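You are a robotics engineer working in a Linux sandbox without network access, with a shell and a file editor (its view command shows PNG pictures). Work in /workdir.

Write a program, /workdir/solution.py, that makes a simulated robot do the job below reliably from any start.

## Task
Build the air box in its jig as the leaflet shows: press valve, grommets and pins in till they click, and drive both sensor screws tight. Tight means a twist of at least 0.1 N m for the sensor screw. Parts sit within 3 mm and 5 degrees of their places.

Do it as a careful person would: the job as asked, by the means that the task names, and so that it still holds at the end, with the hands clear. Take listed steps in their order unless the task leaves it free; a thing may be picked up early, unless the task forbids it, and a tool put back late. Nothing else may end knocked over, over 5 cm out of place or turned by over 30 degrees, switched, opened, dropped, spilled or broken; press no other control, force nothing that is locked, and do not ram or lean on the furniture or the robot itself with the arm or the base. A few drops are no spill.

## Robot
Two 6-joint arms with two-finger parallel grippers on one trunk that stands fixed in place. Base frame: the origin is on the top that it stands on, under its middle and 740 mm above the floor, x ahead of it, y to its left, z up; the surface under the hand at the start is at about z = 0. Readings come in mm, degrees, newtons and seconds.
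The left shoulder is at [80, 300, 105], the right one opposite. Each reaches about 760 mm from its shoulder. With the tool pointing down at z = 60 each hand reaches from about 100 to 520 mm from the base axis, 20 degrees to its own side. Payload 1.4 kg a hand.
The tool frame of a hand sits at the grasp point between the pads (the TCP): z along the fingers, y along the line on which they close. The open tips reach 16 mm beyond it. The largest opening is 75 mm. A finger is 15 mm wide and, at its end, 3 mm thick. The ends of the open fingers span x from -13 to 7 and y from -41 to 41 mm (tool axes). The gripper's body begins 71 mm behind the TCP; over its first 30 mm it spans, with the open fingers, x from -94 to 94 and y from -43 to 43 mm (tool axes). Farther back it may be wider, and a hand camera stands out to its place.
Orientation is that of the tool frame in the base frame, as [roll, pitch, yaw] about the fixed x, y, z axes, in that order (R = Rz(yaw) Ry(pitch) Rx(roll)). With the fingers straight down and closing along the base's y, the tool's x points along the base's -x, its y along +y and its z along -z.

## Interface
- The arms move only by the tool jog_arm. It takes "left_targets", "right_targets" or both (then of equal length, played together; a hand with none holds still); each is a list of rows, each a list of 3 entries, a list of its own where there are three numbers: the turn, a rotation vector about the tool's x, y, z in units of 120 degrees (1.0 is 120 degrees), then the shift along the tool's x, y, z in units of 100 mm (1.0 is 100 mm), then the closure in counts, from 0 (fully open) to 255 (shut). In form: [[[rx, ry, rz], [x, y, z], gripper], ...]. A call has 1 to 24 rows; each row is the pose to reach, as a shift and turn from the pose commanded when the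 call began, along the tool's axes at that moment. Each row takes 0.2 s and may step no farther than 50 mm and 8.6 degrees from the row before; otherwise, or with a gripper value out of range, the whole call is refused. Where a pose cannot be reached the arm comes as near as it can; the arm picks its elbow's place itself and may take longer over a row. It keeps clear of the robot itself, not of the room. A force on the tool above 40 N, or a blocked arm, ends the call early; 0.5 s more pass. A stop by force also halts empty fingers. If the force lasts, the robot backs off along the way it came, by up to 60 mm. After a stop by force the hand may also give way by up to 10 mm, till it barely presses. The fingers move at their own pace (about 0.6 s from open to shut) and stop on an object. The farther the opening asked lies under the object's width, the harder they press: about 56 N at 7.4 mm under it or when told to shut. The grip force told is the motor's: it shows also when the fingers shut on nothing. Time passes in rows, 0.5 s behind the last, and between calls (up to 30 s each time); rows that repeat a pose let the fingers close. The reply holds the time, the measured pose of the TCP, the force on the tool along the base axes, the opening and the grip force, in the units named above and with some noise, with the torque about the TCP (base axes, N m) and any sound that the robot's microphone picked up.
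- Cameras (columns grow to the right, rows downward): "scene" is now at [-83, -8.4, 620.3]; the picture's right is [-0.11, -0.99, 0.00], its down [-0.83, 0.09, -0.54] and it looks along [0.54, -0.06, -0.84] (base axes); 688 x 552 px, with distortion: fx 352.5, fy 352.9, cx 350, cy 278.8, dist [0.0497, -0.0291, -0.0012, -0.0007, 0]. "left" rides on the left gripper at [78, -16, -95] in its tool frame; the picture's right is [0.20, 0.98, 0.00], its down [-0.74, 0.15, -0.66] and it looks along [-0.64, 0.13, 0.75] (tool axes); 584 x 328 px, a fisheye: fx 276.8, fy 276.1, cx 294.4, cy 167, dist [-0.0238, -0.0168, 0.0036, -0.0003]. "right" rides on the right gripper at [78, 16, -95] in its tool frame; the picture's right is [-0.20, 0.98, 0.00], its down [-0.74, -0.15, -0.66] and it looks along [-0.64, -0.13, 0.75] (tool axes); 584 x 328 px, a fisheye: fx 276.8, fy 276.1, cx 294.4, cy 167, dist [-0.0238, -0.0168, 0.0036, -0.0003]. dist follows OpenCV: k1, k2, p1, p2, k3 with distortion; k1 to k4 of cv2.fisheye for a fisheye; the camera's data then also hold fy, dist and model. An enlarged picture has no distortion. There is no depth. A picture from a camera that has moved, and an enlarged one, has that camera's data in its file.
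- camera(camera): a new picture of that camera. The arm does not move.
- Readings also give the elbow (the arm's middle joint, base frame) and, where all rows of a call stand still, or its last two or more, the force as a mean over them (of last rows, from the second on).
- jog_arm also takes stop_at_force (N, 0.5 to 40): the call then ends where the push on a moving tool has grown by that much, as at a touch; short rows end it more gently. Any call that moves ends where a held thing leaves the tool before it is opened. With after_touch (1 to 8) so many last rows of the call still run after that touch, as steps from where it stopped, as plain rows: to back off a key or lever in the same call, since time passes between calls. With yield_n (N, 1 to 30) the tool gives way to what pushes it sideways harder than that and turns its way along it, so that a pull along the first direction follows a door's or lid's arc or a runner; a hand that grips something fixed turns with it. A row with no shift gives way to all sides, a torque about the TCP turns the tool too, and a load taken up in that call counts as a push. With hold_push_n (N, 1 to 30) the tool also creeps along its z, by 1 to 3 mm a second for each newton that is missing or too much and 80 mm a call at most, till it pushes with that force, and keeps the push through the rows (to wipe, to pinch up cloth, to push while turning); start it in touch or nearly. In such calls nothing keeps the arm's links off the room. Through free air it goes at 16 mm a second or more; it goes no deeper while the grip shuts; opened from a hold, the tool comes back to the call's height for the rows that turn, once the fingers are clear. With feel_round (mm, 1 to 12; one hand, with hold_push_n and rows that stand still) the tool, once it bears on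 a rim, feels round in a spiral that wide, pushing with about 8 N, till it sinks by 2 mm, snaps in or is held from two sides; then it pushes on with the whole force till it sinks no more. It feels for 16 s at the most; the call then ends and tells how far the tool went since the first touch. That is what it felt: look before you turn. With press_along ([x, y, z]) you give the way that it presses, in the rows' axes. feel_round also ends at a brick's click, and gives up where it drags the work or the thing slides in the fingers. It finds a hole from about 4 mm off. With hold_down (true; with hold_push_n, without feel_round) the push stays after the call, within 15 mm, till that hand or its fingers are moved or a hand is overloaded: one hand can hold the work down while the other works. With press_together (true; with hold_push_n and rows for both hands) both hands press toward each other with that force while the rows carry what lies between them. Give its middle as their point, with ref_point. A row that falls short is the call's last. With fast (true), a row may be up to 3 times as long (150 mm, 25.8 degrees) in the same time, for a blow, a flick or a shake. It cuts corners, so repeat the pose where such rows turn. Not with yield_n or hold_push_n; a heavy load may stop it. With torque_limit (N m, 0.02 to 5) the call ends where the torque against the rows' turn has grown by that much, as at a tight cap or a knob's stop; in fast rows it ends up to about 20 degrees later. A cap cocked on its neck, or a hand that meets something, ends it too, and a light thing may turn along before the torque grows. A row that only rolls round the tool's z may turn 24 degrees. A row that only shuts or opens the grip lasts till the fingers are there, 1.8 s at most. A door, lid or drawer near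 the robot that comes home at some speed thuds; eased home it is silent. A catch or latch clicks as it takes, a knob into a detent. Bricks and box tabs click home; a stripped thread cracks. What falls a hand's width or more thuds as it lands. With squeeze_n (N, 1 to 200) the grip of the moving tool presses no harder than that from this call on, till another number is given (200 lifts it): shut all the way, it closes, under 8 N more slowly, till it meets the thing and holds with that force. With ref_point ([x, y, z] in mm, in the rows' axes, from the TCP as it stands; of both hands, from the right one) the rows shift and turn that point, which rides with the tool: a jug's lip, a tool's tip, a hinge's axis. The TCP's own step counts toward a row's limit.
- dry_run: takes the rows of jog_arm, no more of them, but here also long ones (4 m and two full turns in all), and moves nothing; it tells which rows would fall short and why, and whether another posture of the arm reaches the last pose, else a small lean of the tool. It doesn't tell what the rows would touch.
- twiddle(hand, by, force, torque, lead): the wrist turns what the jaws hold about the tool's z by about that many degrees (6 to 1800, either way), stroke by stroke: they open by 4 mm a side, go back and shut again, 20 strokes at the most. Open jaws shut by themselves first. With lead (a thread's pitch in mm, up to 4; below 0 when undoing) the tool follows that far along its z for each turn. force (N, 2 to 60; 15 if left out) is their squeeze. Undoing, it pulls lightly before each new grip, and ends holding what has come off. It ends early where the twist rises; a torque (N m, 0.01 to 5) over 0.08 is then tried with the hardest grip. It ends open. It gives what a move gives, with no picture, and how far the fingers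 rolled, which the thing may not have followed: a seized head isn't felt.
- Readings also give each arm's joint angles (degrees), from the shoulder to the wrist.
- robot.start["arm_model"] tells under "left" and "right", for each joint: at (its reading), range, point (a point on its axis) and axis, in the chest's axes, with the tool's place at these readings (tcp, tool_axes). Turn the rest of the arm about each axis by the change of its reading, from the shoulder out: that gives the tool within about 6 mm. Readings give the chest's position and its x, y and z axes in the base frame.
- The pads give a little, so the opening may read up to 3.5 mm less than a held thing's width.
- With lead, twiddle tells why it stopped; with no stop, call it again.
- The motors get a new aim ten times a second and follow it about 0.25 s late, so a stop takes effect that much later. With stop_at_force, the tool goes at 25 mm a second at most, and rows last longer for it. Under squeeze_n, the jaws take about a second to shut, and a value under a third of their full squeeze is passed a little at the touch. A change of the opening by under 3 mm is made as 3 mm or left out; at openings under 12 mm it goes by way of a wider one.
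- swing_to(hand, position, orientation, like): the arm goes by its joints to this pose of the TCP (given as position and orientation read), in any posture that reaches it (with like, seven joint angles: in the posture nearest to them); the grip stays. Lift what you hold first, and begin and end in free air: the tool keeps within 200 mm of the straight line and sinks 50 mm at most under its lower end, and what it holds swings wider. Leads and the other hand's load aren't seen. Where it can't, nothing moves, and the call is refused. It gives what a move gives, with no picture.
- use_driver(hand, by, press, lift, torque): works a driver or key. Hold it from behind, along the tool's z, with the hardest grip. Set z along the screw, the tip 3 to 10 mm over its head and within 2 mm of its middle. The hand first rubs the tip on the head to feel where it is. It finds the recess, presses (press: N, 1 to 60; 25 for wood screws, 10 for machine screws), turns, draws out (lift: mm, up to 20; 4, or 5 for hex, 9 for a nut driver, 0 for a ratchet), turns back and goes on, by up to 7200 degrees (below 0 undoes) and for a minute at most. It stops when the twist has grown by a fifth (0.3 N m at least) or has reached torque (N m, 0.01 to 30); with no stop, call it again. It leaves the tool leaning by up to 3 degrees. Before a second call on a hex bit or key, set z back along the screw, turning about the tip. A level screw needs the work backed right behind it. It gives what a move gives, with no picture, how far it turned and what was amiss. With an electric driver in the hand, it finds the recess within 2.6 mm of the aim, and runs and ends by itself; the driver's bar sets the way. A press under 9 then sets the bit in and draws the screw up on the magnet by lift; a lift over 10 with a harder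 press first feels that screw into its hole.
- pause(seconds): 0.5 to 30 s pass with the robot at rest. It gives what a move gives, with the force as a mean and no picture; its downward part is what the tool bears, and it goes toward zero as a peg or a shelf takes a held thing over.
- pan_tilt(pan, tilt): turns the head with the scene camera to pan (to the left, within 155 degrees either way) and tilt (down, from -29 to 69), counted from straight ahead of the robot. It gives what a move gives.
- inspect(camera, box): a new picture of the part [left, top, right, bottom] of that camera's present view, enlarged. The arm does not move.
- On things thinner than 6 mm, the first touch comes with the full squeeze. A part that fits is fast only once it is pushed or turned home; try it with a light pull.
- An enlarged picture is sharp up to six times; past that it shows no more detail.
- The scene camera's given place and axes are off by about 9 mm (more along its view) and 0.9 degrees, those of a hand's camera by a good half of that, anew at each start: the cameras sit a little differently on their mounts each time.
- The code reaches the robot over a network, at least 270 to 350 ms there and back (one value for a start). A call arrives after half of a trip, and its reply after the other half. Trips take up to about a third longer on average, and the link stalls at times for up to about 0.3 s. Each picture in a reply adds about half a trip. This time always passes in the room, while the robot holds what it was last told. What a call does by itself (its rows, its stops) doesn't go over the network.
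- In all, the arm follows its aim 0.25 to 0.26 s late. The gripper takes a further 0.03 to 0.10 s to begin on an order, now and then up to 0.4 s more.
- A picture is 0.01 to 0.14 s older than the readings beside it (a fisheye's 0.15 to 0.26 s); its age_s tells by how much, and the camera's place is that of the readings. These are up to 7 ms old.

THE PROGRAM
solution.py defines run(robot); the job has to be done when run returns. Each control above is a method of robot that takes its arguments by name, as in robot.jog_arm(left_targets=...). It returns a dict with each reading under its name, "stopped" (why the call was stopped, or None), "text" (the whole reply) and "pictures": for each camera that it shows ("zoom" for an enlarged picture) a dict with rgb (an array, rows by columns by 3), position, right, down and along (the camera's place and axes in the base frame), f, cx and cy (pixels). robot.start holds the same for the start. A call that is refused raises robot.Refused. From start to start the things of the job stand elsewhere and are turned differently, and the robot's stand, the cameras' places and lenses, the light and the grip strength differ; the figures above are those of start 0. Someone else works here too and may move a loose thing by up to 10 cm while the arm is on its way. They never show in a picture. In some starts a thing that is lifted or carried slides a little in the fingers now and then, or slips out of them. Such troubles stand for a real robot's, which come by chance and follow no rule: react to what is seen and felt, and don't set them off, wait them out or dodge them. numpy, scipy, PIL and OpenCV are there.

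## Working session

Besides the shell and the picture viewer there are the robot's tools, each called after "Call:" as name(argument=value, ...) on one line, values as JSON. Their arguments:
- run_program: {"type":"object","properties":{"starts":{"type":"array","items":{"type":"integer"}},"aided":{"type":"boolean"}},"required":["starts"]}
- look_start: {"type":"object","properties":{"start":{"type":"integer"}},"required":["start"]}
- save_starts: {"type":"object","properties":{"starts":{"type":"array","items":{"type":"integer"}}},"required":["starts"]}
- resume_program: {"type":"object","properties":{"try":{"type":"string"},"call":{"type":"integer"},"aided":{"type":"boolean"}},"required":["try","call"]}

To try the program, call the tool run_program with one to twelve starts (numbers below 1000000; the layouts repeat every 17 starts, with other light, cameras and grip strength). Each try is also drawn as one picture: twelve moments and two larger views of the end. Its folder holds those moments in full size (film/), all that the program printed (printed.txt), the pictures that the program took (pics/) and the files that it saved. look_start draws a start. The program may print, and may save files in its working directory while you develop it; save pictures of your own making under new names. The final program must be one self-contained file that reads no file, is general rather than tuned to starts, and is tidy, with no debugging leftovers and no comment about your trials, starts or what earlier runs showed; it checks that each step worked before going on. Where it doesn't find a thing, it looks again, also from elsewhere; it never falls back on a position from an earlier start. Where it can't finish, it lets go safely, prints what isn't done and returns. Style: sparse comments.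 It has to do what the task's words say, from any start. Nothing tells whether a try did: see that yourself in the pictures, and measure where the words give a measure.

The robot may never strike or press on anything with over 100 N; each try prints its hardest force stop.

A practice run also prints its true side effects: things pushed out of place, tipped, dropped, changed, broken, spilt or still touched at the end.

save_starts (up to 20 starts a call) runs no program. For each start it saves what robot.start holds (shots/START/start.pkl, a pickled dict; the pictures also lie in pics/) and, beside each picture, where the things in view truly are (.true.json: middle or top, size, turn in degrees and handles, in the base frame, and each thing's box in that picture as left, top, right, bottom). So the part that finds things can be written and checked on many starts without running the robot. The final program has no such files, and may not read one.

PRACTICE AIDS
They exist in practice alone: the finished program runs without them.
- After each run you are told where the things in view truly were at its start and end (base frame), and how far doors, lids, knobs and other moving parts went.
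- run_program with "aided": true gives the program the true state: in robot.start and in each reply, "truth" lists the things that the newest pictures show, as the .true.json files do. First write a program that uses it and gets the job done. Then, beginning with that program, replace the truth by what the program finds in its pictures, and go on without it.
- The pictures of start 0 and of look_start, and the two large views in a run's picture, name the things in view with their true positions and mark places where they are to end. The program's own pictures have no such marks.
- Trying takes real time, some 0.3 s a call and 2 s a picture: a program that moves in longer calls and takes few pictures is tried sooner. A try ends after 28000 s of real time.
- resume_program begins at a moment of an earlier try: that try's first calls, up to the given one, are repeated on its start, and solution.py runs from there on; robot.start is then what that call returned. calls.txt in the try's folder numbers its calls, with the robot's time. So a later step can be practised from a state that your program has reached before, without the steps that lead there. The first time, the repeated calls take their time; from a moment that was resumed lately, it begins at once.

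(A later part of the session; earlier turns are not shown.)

```bash
cd /workdir && cat src/h_hands.py
```

```text
# ---------------------------------------------------------------- seeing and moving with a hand

READY = np.array([0, 5, 90, 55, 0, 0.])
SURE = spread((.3, .3, .2, .1, .1, .1))


class Lost(Setback):
    """A part is not where it was thought to be."""

    def __init__(self, part):
        super().__init__(f'the {part.kind} is not where it was')
        self.part = part


def parked(side):
    return np.array([125 * side, 20, 85, 70, 0, 0.])


def fit_best(view, thing, others, starts, bias=0.):
    """Refines a thing from each of these poses and keeps the one that the picture bears out best.

    With a bias, a pose that lies far from the first one has to be that much better for each mm or degree.
    """
    results = []
    for thing.T in starts:
        refine([(view, thing)], [thing], others, (3, 3, 2, 1.5, 1.5, 1))
        support = view.support(thing, others)[0]
        results.append((support - bias * min(10, norm(between(starts[0], thing.T))), support, thing.T))
    _, support, thing.T = max(results, key=lambda r: r[0])
    return support


def scattered(T, cov, count):
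    rng = np.random.default_rng(0)
    return [T] + [nudged(T, d) for d in rng.multivariate_normal(np.zeros(6), cov, count)]


class Hand(Arm):
    """An arm that knows the bench."""

    def __init__(self, robot, name, bench):
        super().__init__(robot, name)
        self.bench, self.is_parked, self.handicap = bench, False, 0.
        self.grip = self.grip_width = None

    def around(self):
        """All that may hide something from the camera."""
        if self.held:
            self.held.T = self.T @ self.grip
        return self.bench.things + [Thing(fingers_shape(self.width), self.T)]

    def load(self):
        if self.held:
            shape = self.held.shape
            return apply(self.grip, shape.points[::1 + len(shape.points) // 150])

    def travel(self, goal, opening=None, without=None, then=()):
        """Goes to these readings along a way that is clear, provided that the postures then are allowed as well."""
        if np.isnan([goal, *then]).any():
            raise Setback('out of reach')
        widest = max(self.width, opening or 0)
        chain = route(self, self.q, goal, self.bench.ground(self.held, without), widest, self.load())
        if chain is None:
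            raise Setback('no clear way')
        pace = 26 if self.held and self.held.kind in LARGE else 38

        def eased(length):
            t = np.linspace(0, 1, math.ceil(length / pace + 2.5) + 1)[1:]
            ramp = min(.5, 2.5 / len(t))
            return length * np.interp(t, *zip(*[(u, np.clip(u, 0, ramp) ** 2 / (2 * ramp) + np.clip(u - ramp, 0, None)
                                                 - np.clip(u - 1 + ramp, 0, None) ** 2 / (2 * ramp))
                                                for u in np.linspace(0, 1, 50)])) / (1 - ramp)

        path = resample(chain, eased)[0]
        if not self.in_step:
            self.swing(self.q)
        self.check(np.array([*path[::-1 - len(path) // 12][::-1], *then]), widest)
        self.steer(path, rest=3, opening=opening)
        self.is_parked = False

    def park(self):
        if not self.is_parked:
            self.travel(np.r_[self.q[0], READY[1:]])
            self.play([parked(self.side)])
            self.is_parked = True

    def find_eye(self, views):
        """Where the camera sits on the hand, from how the open fingers show in it."""
        fingers = Thing(fingers_shape(self.width), inv(self.eye))
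        fingers.cov = spread((8, 8, 12, .7, .7, .7))
        for view in views:
            view.T = pose()
        if len(views) == 1:
            starts = []
            for depth in range(-20, 21, 4):
                fingers.T = shifted(inv(self.given_eye), inv(self.given_eye)[:3, 3] * depth / 125)
                points, tangents = views[0].visible(fingers, (), 200)
                shifts = np.c_[grid(16, 1.), np.zeros(len(grid(16, 1.)))]
                scores = views[0].scores(apply(fingers.T, points), tangents @ fingers.T[:3, :3].T, shifts, 3)
                starts.append((scores.max(), shifted(fingers.T, shifts[scores.argmax()])))
            fit_best(views[0], fingers, (), [T for _, T in sorted(starts, key=lambda s: -s[0])[:4]])
        fingers.T = pose(fingers.T[:3, 3], inv(self.given_eye)[:3, :3])
        refine([(view, fingers) for view in views], [fingers], (), (3, 2, 1.5, 1, 1))
        self.eye = inv(fingers.T)
        return views[-1].support(fingers)[0]

    def landmarks(self, view, others):
        return [t for t in self.bench.all(*PLATES, *LARGE)
                if t is not self.held and len(view.visible(t, others)[0]) > 30]

    def lock_on(self, view, others):
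        """Finds the camera's pose where it is known only roughly."""
        results = []
        doubt = math.sqrt(np.linalg.eigvalsh(view.cov[3:, 3:]).max())
        start = view.T
        for view.T in scattered(start, .6 * view.cov, 8):
            marks = self.landmarks(view, others)
            if marks:
                aim_view(view, marks, others, 2.5 * doubt + 2, np.arange(-2, 2.1, 1) * min(doubt, 2.5))
                refine([(view, t) for t in marks], [view], others, (8, 5, 5, 3, 3, 1.5))
                scores = np.array([view.support(t, others, 2.5) for t in marks])
                results.append((np.average(scores[:, 0], weights=scores[:, 1] + 1), view.T))
                if results[-1][0] > .65:
                    break
        view.T = max(results, key=lambda r: r[0])[1] if results else start

    def locate(self, view, others, unsure=()):
        """Fits the camera and the large things in view to one another; gives those that were seen."""
        view.T, view.cov, _ = self.camera()
        prior = view.T
        if np.trace(view.cov[:3, :3]) > 3 ** 2 or np.trace(view.cov[3:, 3:]) > .7 ** 2:
            self.lock_on(view, others)
        marks = [t for t in self.landmarks(view, others) if t not in unsure]
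        while marks:
            free = [view] + marks
            before = [x.T for x in free]
            cov = refine([(view, t) for t in marks], free, others, means=[prior] + before[1:])
            seen = [t for t in marks if view.support(t, others)[0] > .45]
            if len(seen) == len(marks):
                self.learn(view.T, cov[:6, :6])
                for k, t in enumerate(marks, 1):
                    t.cov = cov[6 * k:6 * k + 6, 6 * k:6 * k + 6] * .9 + .1 * t.cov + .3 * SURE
                break
            for x, T in zip(free, before):
                x.T = T
            marks = seen
        view.T = self.camera()[0]
        return marks

    def calibrate(self):
        """Looks at the large things from several postures, until the hand's true place is known."""
        rng, views, good = np.random.default_rng(1), [], 0
        q = rng.uniform((-75, -10, 60, 35, -40, -70), (75, 50, 130, 82, 40, 70), (1500, 6))
        q = q[self.bench.ground().clearance(self, q, OPEN, wide=True) > 45]
        cameras = self.frames(q)[-1] @ self.eye
        points = np.vstack([apply(t.T, t.shape.points[::len(t.shape.points) // 40]) for t in self.bench.all(*PLATES, *LARGE)])
        p = (points - cameras[:, None, :3, 3]) @ cameras[:, :3, :3]
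        shown = np.sum((norm(p[..., :2], axis=2) < .5 * p[..., 2]) & (p[..., 2] < 400), 1)
        q = q[np.argsort(-shown)[:120]]
        for _ in range(9):
            gains = [np.linalg.slogdet(J @ self.P @ J.T + SURE)[1] for J in (self.model(x)[1] for x in q)]
            k = np.argmax(gains - norm(q - self.q, axis=1) / 80)
            self.travel(q[k], OPEN)
            q = np.delete(q, k, 0)
            view = self.picture(self.T[:3, 3])
            if self.find_eye(views + [view]) > .5:
                views.append(view)
                good += bool(self.locate(view, self.around()))
            if good >= 4:
                self.calibrated = True
                return
        raise Setback(f'the {self.name} hand does not find itself in its pictures')

    def look(self, *unsure):
        """A picture of what lies before the fingers, with the hand's place and its load's fitted to it."""
        view = self.picture(self.T[:3, 3])
        if self.held:
            self.see_grip(view)
        self.locate(view, self.around(), unsure)
        return view

    def see_grip(self, view):
        part, others = self.held, self.around()
        if self.width < self.grip_width - 4.5:
            self.held = None
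            raise Lost(part)
        lever = carried(part.T[:3, 3] - apply(self.T, PAD))
        part.cov = lever @ spread((1.5, .7, 1.5, 1.5, 3, 1.5), self.T) @ lever.T
        between_pads, before = self.T @ pose(PAD, rx(-90)), part.T
        support = fit_best(view, part, others, [before] + [
            T for _, T in search(view, part, others, 3, (-3, 0, 3), 2, between_pads)])
        if support < .75:
            starts, part.T = [part.T], before
            starts += [T for _, T in search(view, part, others, 12, np.arange(-60, 61, 3 if part.kind in LARGE else 6), 5, between_pads)]
            support = fit_best(view, part, others, starts, .01)
        if support > .45:
            self.grip = inv(self.T) @ part.T
        return support

    def see_part(self, part, reach=10, turn=12):
        """Finds a loose part again near where it was."""
        view = self.look(part)
        others, large = self.around(), part.kind in LARGE
        part.cov = spread((3, 3, 1, .3, .3, 2) if large else (3, 3, .6, 1.5, 1.5, 8))
        before, turns = part.T, np.arange(-turn, turn + 1, 6) / (3 if large else 1)
        if part.kind in HEADS and abs(part.T[2, 2]) > .95:
            turns = [0]
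        if fit_best(view, part, others, [T for _, T in search(view, part, others, reach, turns, keep=3)]) < .55:
            part.T = before
            raise Lost(part)
        if large:
            self.locate(view, others)

    def tool_for(self, part, T, G, width, push=0., lift=30., stay=.001):
        """The best tool pose for holding a part by the grip G with the part at T; stay is the cost of a degree's turn."""
        grips = Grips([(G, width, 0.)], GRIPS[part.kind].angles)
        costs = grip_costs(self, part.kind, T, self.bench.ground(part), push, lift, grips, 3)[0]
        costs += [stay * norm(between(self.T, T @ turn @ G)[3:]) for turn in grips.turns]
        if not np.isfinite(costs.min()):
            raise Setback(f'no room for the hand at the {part.kind}')
        return T @ grips.turns[costs.argmin()] @ G

    def pick(self, part, k):
        G, width = GRIPS[part.kind].poses[k], GRIPS[part.kind].widths[k]
        tool = self.tool_for(part, part.T, G, width)
        self.travel(self.joints(raised(tool, 30)), opening_for(part.kind, width), part, [self.joints(tool)])
        self.see_part(part)
        tool = self.tool_for(part, part.T, G, width, stay=.1)
        self.line(raised(tool, 14))
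        self.settle(raised(tool, 14), weights=np.diag([1, 1, .3, .3, .3, .3]), within=1.2, tries=2)
        self.line(tool, 7)
        self.settle(tool, weights=np.diag([1, 1, 1, .3, .3, .3]), within=1, tries=2)
        off = between(inv(G), inv(self.T) @ tool @ inv(G)) * (1, 0, 1, 0, 1, 0)
        self.shut()
        if not width - 4 < self.width < width + 3:
            self.let_go(30)
            raise Lost(part)
        self.held, self.grip, self.grip_width = part, nudged(inv(G), off), width
        self.line(raised(self.T, 28))
        self.look()

    def shut(self):
        """Shuts the fingers; their knock on a thin wall may stop the call."""
        try:
            self.fingers(0)
        except Stopped:
            self.fingers(0)

    def let_go(self, rise, gap=7.):
        part, self.held = self.held, None
        if part:
            part.T = self.T @ self.grip
        self.fingers(self.width + gap)
        self.steer(climb(self, self.q, np.linspace(0, rise, 5)[1:])[1:])

    def set_down(self, T):
        part = self.held
        tool = self.tool_for(part, T, inv(self.grip), self.grip_width)
        self.travel(self.joints(raised(tool, 22)), then=[self.joints(tool)])
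        self.look()
        tool = self.tool_for(part, T, inv(self.grip), self.grip_width, stay=.1)
        self.line(raised(tool, 5), 8)
        self.settle(raised(tool, 5), weights=np.diag([.3, .3, 1, .4, .4, .1]), within=1, tries=2)
        self.line(raised(tool, -1), 3)
        self.let_go(30)
        part.T = T

    def aim_at(self, host, seat, depth, push, lift):
        """Brings the held part just over the mouth of its seat; gives the tool's pose with the part home."""
        part, large = self.held, self.held.kind in LARGE
        tool = self.tool_for(part, host.T @ seat, inv(self.grip), self.grip_width, push, lift)
        seat = inv(host.T) @ tool @ self.grip
        self.travel(self.joints(raised(tool, lift)), then=[self.joints(tool)])
        weights = np.diag([1, 1, .25, 1, 1, 1.3] if large else [1, 1, .25, .2, .2, .02 if part.kind in HEADS else .2])
        for attempt in range(4):
            self.look()
            tool = host.T @ seat @ inv(self.grip)
            q = self.joints(raised(tool, depth - 2))
            q[1] += 6 / jacobian(self.frames(q), tool[:3, 3])[2, 1]
            above, tip = self.model(q)[0], apply(self.grip, (0, 0, part.shape.corners[:, 2].min()))
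            if attempt and norm(weights @ between(self.T @ pose(tip), above @ pose(tip))) < .8:
                break
            if norm(between(self.T, above)[:3]) > 3:
                self.line(above, 8)
            self.settle(above, tip, weights)
        return tool

    def enter(self, tool, depth):
        """Lowers the held part from over the mouth of its seat; gives how far it still is from home."""
        sink = (tool[2, 3] + depth - 3 - self.T[2, 3]) / jacobian(self.frames(self.q), tool[:3, 3])[2, 1]
        self.steer([self.q + (0, sink * k / 3, 0, 0, 0, 0) for k in (1, 2, 3)], free=False)
        self.line(raised(tool, -1.5), 4, free=False)
        return self.T[2, 3] - tool[2, 3]

    @property
    def clicked(self):
        return 'snap' in self.sounds or 'click' in self.sounds

    def press(self, tool, point, forces):
        """Pushes a point of the tool straight down, harder and harder, until something clicks."""
        q, self.sounds = self.joints(tool), ''
        for force in forces:
            self.steer([q], rest=3, free=False, push=wind_up(self.frames(q), -force * UP, point))
            if self.clicked:
                break
        self.steer([self.q], rest=0, free=False)
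        return self.clicked
```

```bash
cd /workdir && cat dev/aid.py dev/eng.py dev/stk.py dev/sol_x1.py dev/sol_x5.py dev/lay.py dev/rec.py lg.sh
```

```text
"""dev helpers: truth-seeded bench, logging"""
from lay import *
import lay,os,time
from rec import Rec
T0=time.time()
def log(*a):
    with open('log.txt','a') as f: print(f'[{time.time()-T0:4.0f}]',*a,file=f)
def things_of(r):
    t=r.get('truth',[]); return t.get('things',[]) if isinstance(t,dict) else t
def startno(): return int(os.getcwd().split('start')[-1].split('_')[0])
def truth_survey(bench,robot):
    s=startno()
    tr=things_of(robot.inspect(camera='scene',box=[0,0,688,552]))
    if not bench.all('jig'):
        for t in plates(s)[:3]: t.cov=spread((1.5,1.5,.3,.1,.1,.4)); bench.things.append(t)
        dx,dy=SHIFT[s%17]; bench.mat[420:1000,1100-700+dy:1100+500+dy]=True
    for t in truth(s%17):
        if not any(t['name']==u['name'] and (t['name'] not in ('mount grommet','locking pin','sensor screw') or norm(np.subtract(t['centre'],u['centre']))<15) for u in tr): tr.append(t)
    for t in tr:
        x=from_truth(t)
        if x is None:
            b=Shape(50); b.block(-t['size'][0]/2,t['size'][0]/2,-t['size'][1]/2,t['size'][1]/2,0,t['foot_top_z'][1]); x=Thing(b.done(),pose((*t['centre'][:2],0),rz(t['yaw'])),'x')
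        x.cov=spread((1.5,1.5,.4,.2,.2,.7)) if x.kind in LARGE else spread((2,2,.5,2,2,5))
        bench.things.append(x)
NPIC=[0]
def snap(view,things,others,tag):
    NPIC[0]+=1; os.makedirs('ov',exist_ok=True)
    cv2.imwrite(f'ov/{NPIC[0]:03d}_{tag}.jpg',overlay(view,things,others,1.4)[...,::-1],[1,88])
def instrument(robot):
    def wrapm(cls,name,fmt):
        f=getattr(cls,name)
        def g(self,*a,**k):
            try: r=f(self,*a,**k)
            except Exception as e: log(' ',name,'raised',repr(e)); raise
            fmt(self,r,a,k); return r
        setattr(cls,name,g)
    loc=Hand.locate
    def locate(self,view,others,unsure=()):
        T=view.T; m=loc(self,view,others,unsure)
        log('    locate',self.name[0],'d',between(T,view.T),[(x.kind[:3],round(view.support(x,others)[0],2)) for x in m]); return m
    Hand.locate=locate
    def looked(s,v,a,k):
        s._v=v
        if not a: snap(v,[t for t in s.bench.things if t.kind in SHAPES]+s.around()[-1:],s.around(),s.name[0]+'_look')
    wrapm(Hand,'look',looked)
    pic=Arm.picture
    def picture(s,*a):
        v=pic(s,*a); os.makedirs('st',exist_ok=True)
        d={k:getattr(s,k) for k in ('name','x','P','q','way','eye','given_eye','grip','grip_width','width')}
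        pickle.dump(dict(arm=d,held=s.bench.things.index(s.held) if s.held else None,things=[(t.kind,t.T,t.cov) for t in s.bench.things],pic=dict(rgb=cv2.imencode('.png',v.rgb)[1],f=v.f,cx=v.c[0]+.5,cy=v.c[1]+.5)),open(f'st/{NPIC[0]+1:03d}.pkl','wb'))
        return v
    Arm.picture=picture
    sp=Hand.see_part
    def see_part(s,part,*a,**k):
        T=part.T
        try: sp(s,part,*a,**k)
        finally:
            log('    see',part.kind,'d',between(T,part.T),'sup',s._v.support(part,s.around())); snap(s._v,[t for t in s.bench.things if t.kind in SHAPES]+s.around()[-1:],s.around(),s.name[0]+'_see')
    Hand.see_part=see_part
    sg=Hand.see_grip
    def see_grip(s,v):
        G=s.grip; r=sg(s,v); log('    grip d',between(G,s.grip),'sup',round(r,2),'w',s.width); return r
    Hand.see_grip=see_grip
    wrapm(Arm,'settle',lambda s,r,a,k: log('    settle',round(r,2)))
    pk=Hand.pick
    def pick(s,part,k):
        log('pick',s.name,part.kind,'k',k,'at',part.middle,'call',len(robot.log)); return pk(s,part,k)
    Hand.pick=pick
    wrapm(Hand,'set_down',lambda s,r,a,k: log('set_down',a[0][:3,3],'call',len(robot.log)))
    wrapm(Hand,'enter',lambda s,r,a,k: log('  enter left',round(r,2),'off',between(a[0],s.T),'snd',s.sounds,'call',len(robot.log)))
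    call=Arm.call
    def c(s,control,**k):
        try: call(s,control,**k)
        finally:
            ex=[l for l in robot.last['text'].splitlines() if not l.startswith(('left_','right_','time_s','chest','head','truth','left joints','right joints'))]
            if ex: log('    TEXT',ex[:3])
    Arm.call=c
def tru(robot,name):
    return [(t['centre'],t['yaw'],t['tilt']) for t in things_of(robot.inspect(camera='scene',box=[0,0,688,552])) if t['name'].endswith(name)]
def begin(robot):
    robot=Rec(robot); job=Job(robot); instrument(robot)
    for a in job.hands: a.play([READY,parked(a.side)]); a.is_parked=True
    truth_survey(job.bench,robot)
    return robot,job

def restore(path):
    d=pickle.load(open(path,'rb'))
    class R: start=pickle.load(open('/workdir/shots/0/start.pkl','rb'))
    b=Bench(R); all_=[]
    for k,T,c in d['things']:
        t=Thing(SHAPES.get(k),T,k); t.cov=c; all_.append(t)
    b.things=[t for t in all_ if t.shape]
    h=Hand(R,d['arm']['name'],b); h.__dict__.update(d['arm']); h.held=all_[d['held']] if d['held'] is not None else None
    p=d['pic']; p['rgb']=cv2.imdecode(p['rgb'],1); v=View(p,None); v.T,v.cov,_=h.camera()
    return h,v


class _P(pickle.Pickler):
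    def persistent_id(s,o):
        if isinstance(o,Rec): return 'robot'
        if isinstance(o,Shape):
            for k,v in SHAPES.items():
                if v is o: return k
        if isinstance(o,View): return 'none'
def checkpoint(robot,job,tag,**extra):
    n=getattr(robot,'base',0)+len(robot.log) if 'base' in robot.__dict__ else len(robot.log)
    os.makedirs('cp',exist_ok=True)
    for t in job.bench.things: t.relief=None
    import gzip
    with gzip.open(f'cp/{tag}.pkl','wb',1) as f: _P(f).dump((job,n,extra))
    log('CHECKPOINT',tag,'call',n)
def resume(robot,path):
    import gzip
    robot=Rec(robot)
    class U(pickle.Unpickler):
        def persistent_load(s,k): return robot if k=='robot' else None if k=='none' else SHAPES[k]
    job,n,extra=U(gzip.open(path)).load(); robot.base=n; instrument(robot)
    return robot,job,extra
import os,glob
for _f in sorted(glob.glob('/workdir/src/*.py')): exec(compile(open(_f).read(),_f,'exec'))
np.set_printoptions(precision=2,suppress=True,linewidth=200)
def overlay(view,things,others=(),gain=1,zoom=1):
    im=(255*(view.rgb/255.)**(1/gain)).astype('u1')
    im=cv2.resize(im,None,fx=zoom,fy=zoom,interpolation=cv2.INTER_CUBIC)
    for t in things:
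        p,u=view.visible(t,list(things)+list(others),3000)
        if len(p)==0: continue
        px,n=view.normals(apply(t.T,p),u@t.T[:3,:3].T); o,s=view.nearest_edges(px,n,1.5)
        for (x,y),a,b in zip((px+.5)*zoom-.5,o,s):
            cv2.circle(im,(int(x*16),int(y*16)),8*zoom+6,(0,255,255) if abs(a)<1.2 and b>.1 else (255,0,255),-1,cv2.LINE_AA,4)
    return im
from aid import *
def full(robot,name):
    return [(t['centre'],t['yaw'],t['tilt'],t['foot_top_z']) for t in things_of(robot.inspect(camera='scene',box=[0,0,688,552])) if t['name'].endswith(name) and t['centre'][2]>40]
def tool_at(foot,yaw,lean,x):
    """the screw's axis meets the tip's end at tool x; the lowest corner is level with foot"""
    Rr=rz(yaw)@ry(180+lean); p=foot-Rr@(x,0,15.5)
    p[2]+=foot[2]-(p+TIP@Rr.T)[:,2].min()
    return pose(p,Rr)
def stroke(hand,path,push,opening,**k):
    """path runs from the start of the turn to its end; the hand is at its end"""
    way=np.sign(np.diff(path,axis=0)); way=np.vstack([way[:1],way])
    fwd=[q+hand.lag(w)+p for q,w,p in zip(path,way,push)]
    back=[q+hand.lag(-w)+p for q,w,p in zip(path[:-1],way[1:],push)][::-1]
    aims=[hand.aim]+back+[back[-1]]*2+fwd[1:]+[fwd[-1]]*2
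    hand.play(aims,[opening]*(len(back)+2)+[0]*(len(fwd)+2),**k)
import sys; sys.path.insert(0,'/workdir/dev')
from aid import *
import traceback
def place(robot,job,kind,host,at,push,lift,depth,done,release=True):
    b=job.bench; host=b.one(host)
    for part in [t for t in b.all(kind) if t not in done and t.T[2,2]>-.9]*2:
        try: hand,T=job.fetch(part,lambda g:[(host.T@pose(at),push,lift)]); break
        except Setback as e: log('setback',e)
    done.append(part)
    tool=hand.aim_at(host,pose(at),depth,push,lift)
    checkpoint(robot,job,f'over_{kind}{len(done)}',hand=hand,tool=tool,part=part)
    hand.enter(tool,depth)
    if push:
        q=hand.joints(tool); p=apply(host.T,at); hand.sounds=''
        for f in (4,8,12,16,20,25,30):
            if f>push or hand.clicked: break
            hand.steer([q],rest=3,free=False,push=wind_up(hand.frames(q),-f*UP,p))
            log('  F',f,between(tool,hand.T),hand.force)
        hand.steer([q],free=False); log('  ease',between(tool,hand.T),hand.force)
    checkpoint(robot,job,f'in_{kind}{len(done)}',hand=hand,tool=tool,part=part)
    if not release: return hand,part
    hand.let_go(35); part.T=host.T@pose(at)
    try: hand.see_part(part)
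    except Lost: pass
    log('placed',kind,between(host.T@pose(at),part.T),tru(robot,kind),'call',len(robot.log))
    checkpoint(robot,job,f'done_{kind}{len(done)}',hand=hand,tool=tool,part=part)
def run(robot):
    robot,job=begin(robot); b=job.bench; done=[]
    try:
        if startno()<50:
            job.clear_jig()
            for st in [('housing','jig',(0,0,12),0,28,16),('filter','housing',(0,0,23.5),0,54,46),('cover','housing',(0,0,63),0,24,7),('pin','cover',(*LUGS[0],13),30,26,16),('pin','cover',(*LUGS[3],13),30,26,16),('sensor','cover',(*SOCKET,65),10,32,23.7),('screw','cover',(*SCREW_HOLES[1],78.9),0,14,3.4)]:
                place(robot,job,*st,done)
            for h in job.hands: h.park()
        else:
            job.clear_jig(); cover=b.one("cover")
            dx,dy=SHIFT[startno()%17]
            hand,T=job.fetch(cover,lambda g:[(pose((335+dx,-100+dy,26),rz(-90)),0,30)]); hand.set_down(T); hand.see_part(cover)
            place(robot,job,'sensor','cover',(*SOCKET,65),10,32,23.7,done)
            hand,part=place(robot,job,'screw','cover',(*SCREW_HOLES[1],78.9),0,14,3.4,done,False)
            log(tru(robot,'screw'))
    except Exception as e: log(traceback.format_exc()[-900:])
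    robot.save()
import sys; sys.path.insert(0,'/workdir/dev')
from stk import *
import traceback
def run(robot):
    robot,job,ex=resume(robot,'/workdir/runs/025_start53/cp/s40.pkl'); b=job.bench; hand=ex['hand']; part=ex['part']
    def drv():
        for cam in ('scene','right'):
            r=robot.camera(camera=cam)
            for t in things_of(r):
                if 'driver' in t['name']: return t
    try:
        hand.fingers(18); hand.steer(climb(hand,hand.q,[10,20,35])[1:])
        d=b.one('driver'); b.things.remove(d)
        u=unit(np.array([-1,4.,26])*(1,.68,1)); u=unit(np.array([-.005,.105,1])); c=np.array([295.5,-553,82.])
        R=turn_onto(UP,u)@rz(180-47)@ry(180); T=pose(c,R)
        if leeway(hand.joints(raised(T,55)))<2: R=turn_onto(UP,u)@rz(-47)@ry(180); T=pose(c,R)
        log(hand.joints(T),hand.joints(raised(T,55)))
        hand.travel(hand.joints(raised(T,55)),60); hand.look(); hand.line(raised(T,20)); hand.settle(raised(T,20),tries=2); hand.line(T); hand.settle(T,tries=2,within=1); hand.shut(); log('w',hand.width,drv())
        hand.line(shifted(hand.T,u*55)); t=drv(); log(t,hand.T)
        foot=apply(b.one('cover').T,(*SCREW_HOLES[1],72.5))
        Tt=pose(foot+(0,0,62+14),rz(20)@ry(180))
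        q=hand.joints(Tt)
        hand.steer(resample([hand.q,climb(hand,hand.q,[40])[1],climb(hand,q,[30])[1],q],20)[0][1:])
        Tt=pose(foot+(0,0,68),rz(-10)@ry(180)); hand.line(Tt); hand.look(); log(hand.settle(Tt,tries=4),hand.q,drv())
        def tip():
            t=drv(); return np.array(t['centre'])+47.5*(rz(t['yaw'])@ry(t['tilt']))[:,0]
        for rep in range(2):
            Tt=pose(foot+(0,0,68),rz(60)@ry(180)); hand.line(Tt); hand.look()
            for _ in range(2):
                hand.settle(Tt,point=(0,0,62),tries=3); p=tip(); log('tip',p); Tt=shifted(hand.T,np.array([335,-195,100.])-p)
            hand.settle(Tt,point=(0,0,62),tries=3); log('tip',tip()); robot.inspect(camera='right',box=[230,50,370,190])
            ax=pose((*tip()[:2],0)); T0=raised(hand.T,-6)
            for a in range(0,-161,-8):
                T=ax@pose(R=rz(a))@inv(ax)@T0; q=hand.joints(T)
                hand.steer([q],rest=1,free=False,push=wind_up(hand.frames(q),-16*UP,ax[:3,3]+97*UP))
                log(a,between(T,hand.T),hand.force,robot.last['right_moment'],full(robot,'screw')[0][1])
            hand.line(raised(hand.T,8))
    except Exception as e: log(traceback.format_exc()[-900:])
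    robot.save()
import sys; sys.path[:0]=['/workdir/dev','/workdir']
from eng import *
import json,pickle
NAMES={'compact housing':'housing','panel filter':'filter','compact cover':'cover','plug-in sensor':'sensor','drain valve':'valve','mount grommet':'grommet','locking pin':'pin','sensor screw':'screw','stubby screwdriver':'driver'}
SHIFT={0:(0,0),1:(0,0),2:(0,-100),3:(0,400),4:(0,-200),5:(0,300),6:(0,300),7:(0,0),8:(0,150),9:(-50,-50),10:(0,0),11:(-50,-50),12:(0,-100),13:(0,0),14:(0,0),15:(0,0),16:(0,-100)}
def truth(s):
    T=[]
    for c in ('scene','left','right'):
        for t in json.load(open(f'/workdir/shots/{s}/pics/000_{c}.true.json'))['things']:
            if not any(t['name']==u['name'] and t.get('centre')==u.get('centre') for u in T): T.append(t)
    return T
def from_truth(t):
    k=NAMES.get(t['name'])
    if not k: return None
    sh=SHAPES[k]
    R=rz(t['yaw'])@ry(t['tilt'])
    if k in ('pin','screw') or (k in HEADS and 20<t['tilt']<160): R=rz(t['yaw'])@ry(-t['tilt'])
    if k=='driver': R=rz(t['yaw'])@ry(-t['tilt'])@ry(90)
    if k=='sensor' and t['tilt']>5: R=rz(t['yaw'])@rx(t['tilt'])
    return Thing(sh,pose(np.array(t['centre'])-R@sh.middle,R),k)
def plates(s):
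    dx,dy=SHIFT[s%17]
    return [Thing(SHAPES[k],pose((x+dx,y+dy,0),rz(-90)),k) for k,x,y in (('jig',335,-100),('rack',295,205),('stand',295,-390))]+[Thing(SHAPES['pole'],pose(),'pole')]
import pickle,time
class Rec:
    """records calls"""
    def __init__(s,robot): s.robot=robot; s.start=robot.start; s.Refused=robot.Refused; s.log=[]; s.last=robot.start
    def __getattr__(s,n):
        def f(**k):
            r=getattr(s.robot,n)(**k); s.last=r
            s.log.append((n,k,{a:b for a,b in r.items() if a!='pictures'},{c:{a:b for a,b in p.items() if a!='rgb'} for c,p in r.get('pictures',{}).items()}))
            return r
        return f
    def save(s): pickle.dump(s.log,open('rec.pkl','wb'))
#!/bin/bash
# lg.sh RUN FROM_PATTERN [lines]
grep -v -E "locate|^\s+File|^\s+[~^]" runs/$1/log.txt | awk -v p="$2" '$0~p{f=1} f' | head -${3:-80} | sed -E 's/ +/ /g; s/\[ /[/g; s/(0\.[0-9]{2})[0-9]+/\1/g' | cut -c1-170
```

```bash
cd /workdir && ls pics | head -50; ls mos | head -30; ls runs | tail -40; ls shots | wc -l
```

```text
all0.png
all1.png
all2.png
jig.png
leaf.png
m.png
m2.png
m7.png
m8.png
17.pkl
20.pkl
21.pkl
22.pkl
24.pkl
25.pkl
29.pkl
30.pkl
31.pkl
33.pkl
012_start17
012_start20
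012_start21
012_start22
012_start24
012_start25
012_start29
012_start30
012_start31
012_start33
013_start17
013_start20
013_start24
014_start17
014_start27
015_start27
016_start17
016_start27
017_start17
017_start27
018_start17
019_start17
019_start27
019_start53
019_start60
020_start17
020_start27
020_start53
020_start60
021_start53
022_start53
023_start53
024_start53
025_start53
026_start53
027_start53
028_start53
029_start53
030_start53
031_start53
17
```

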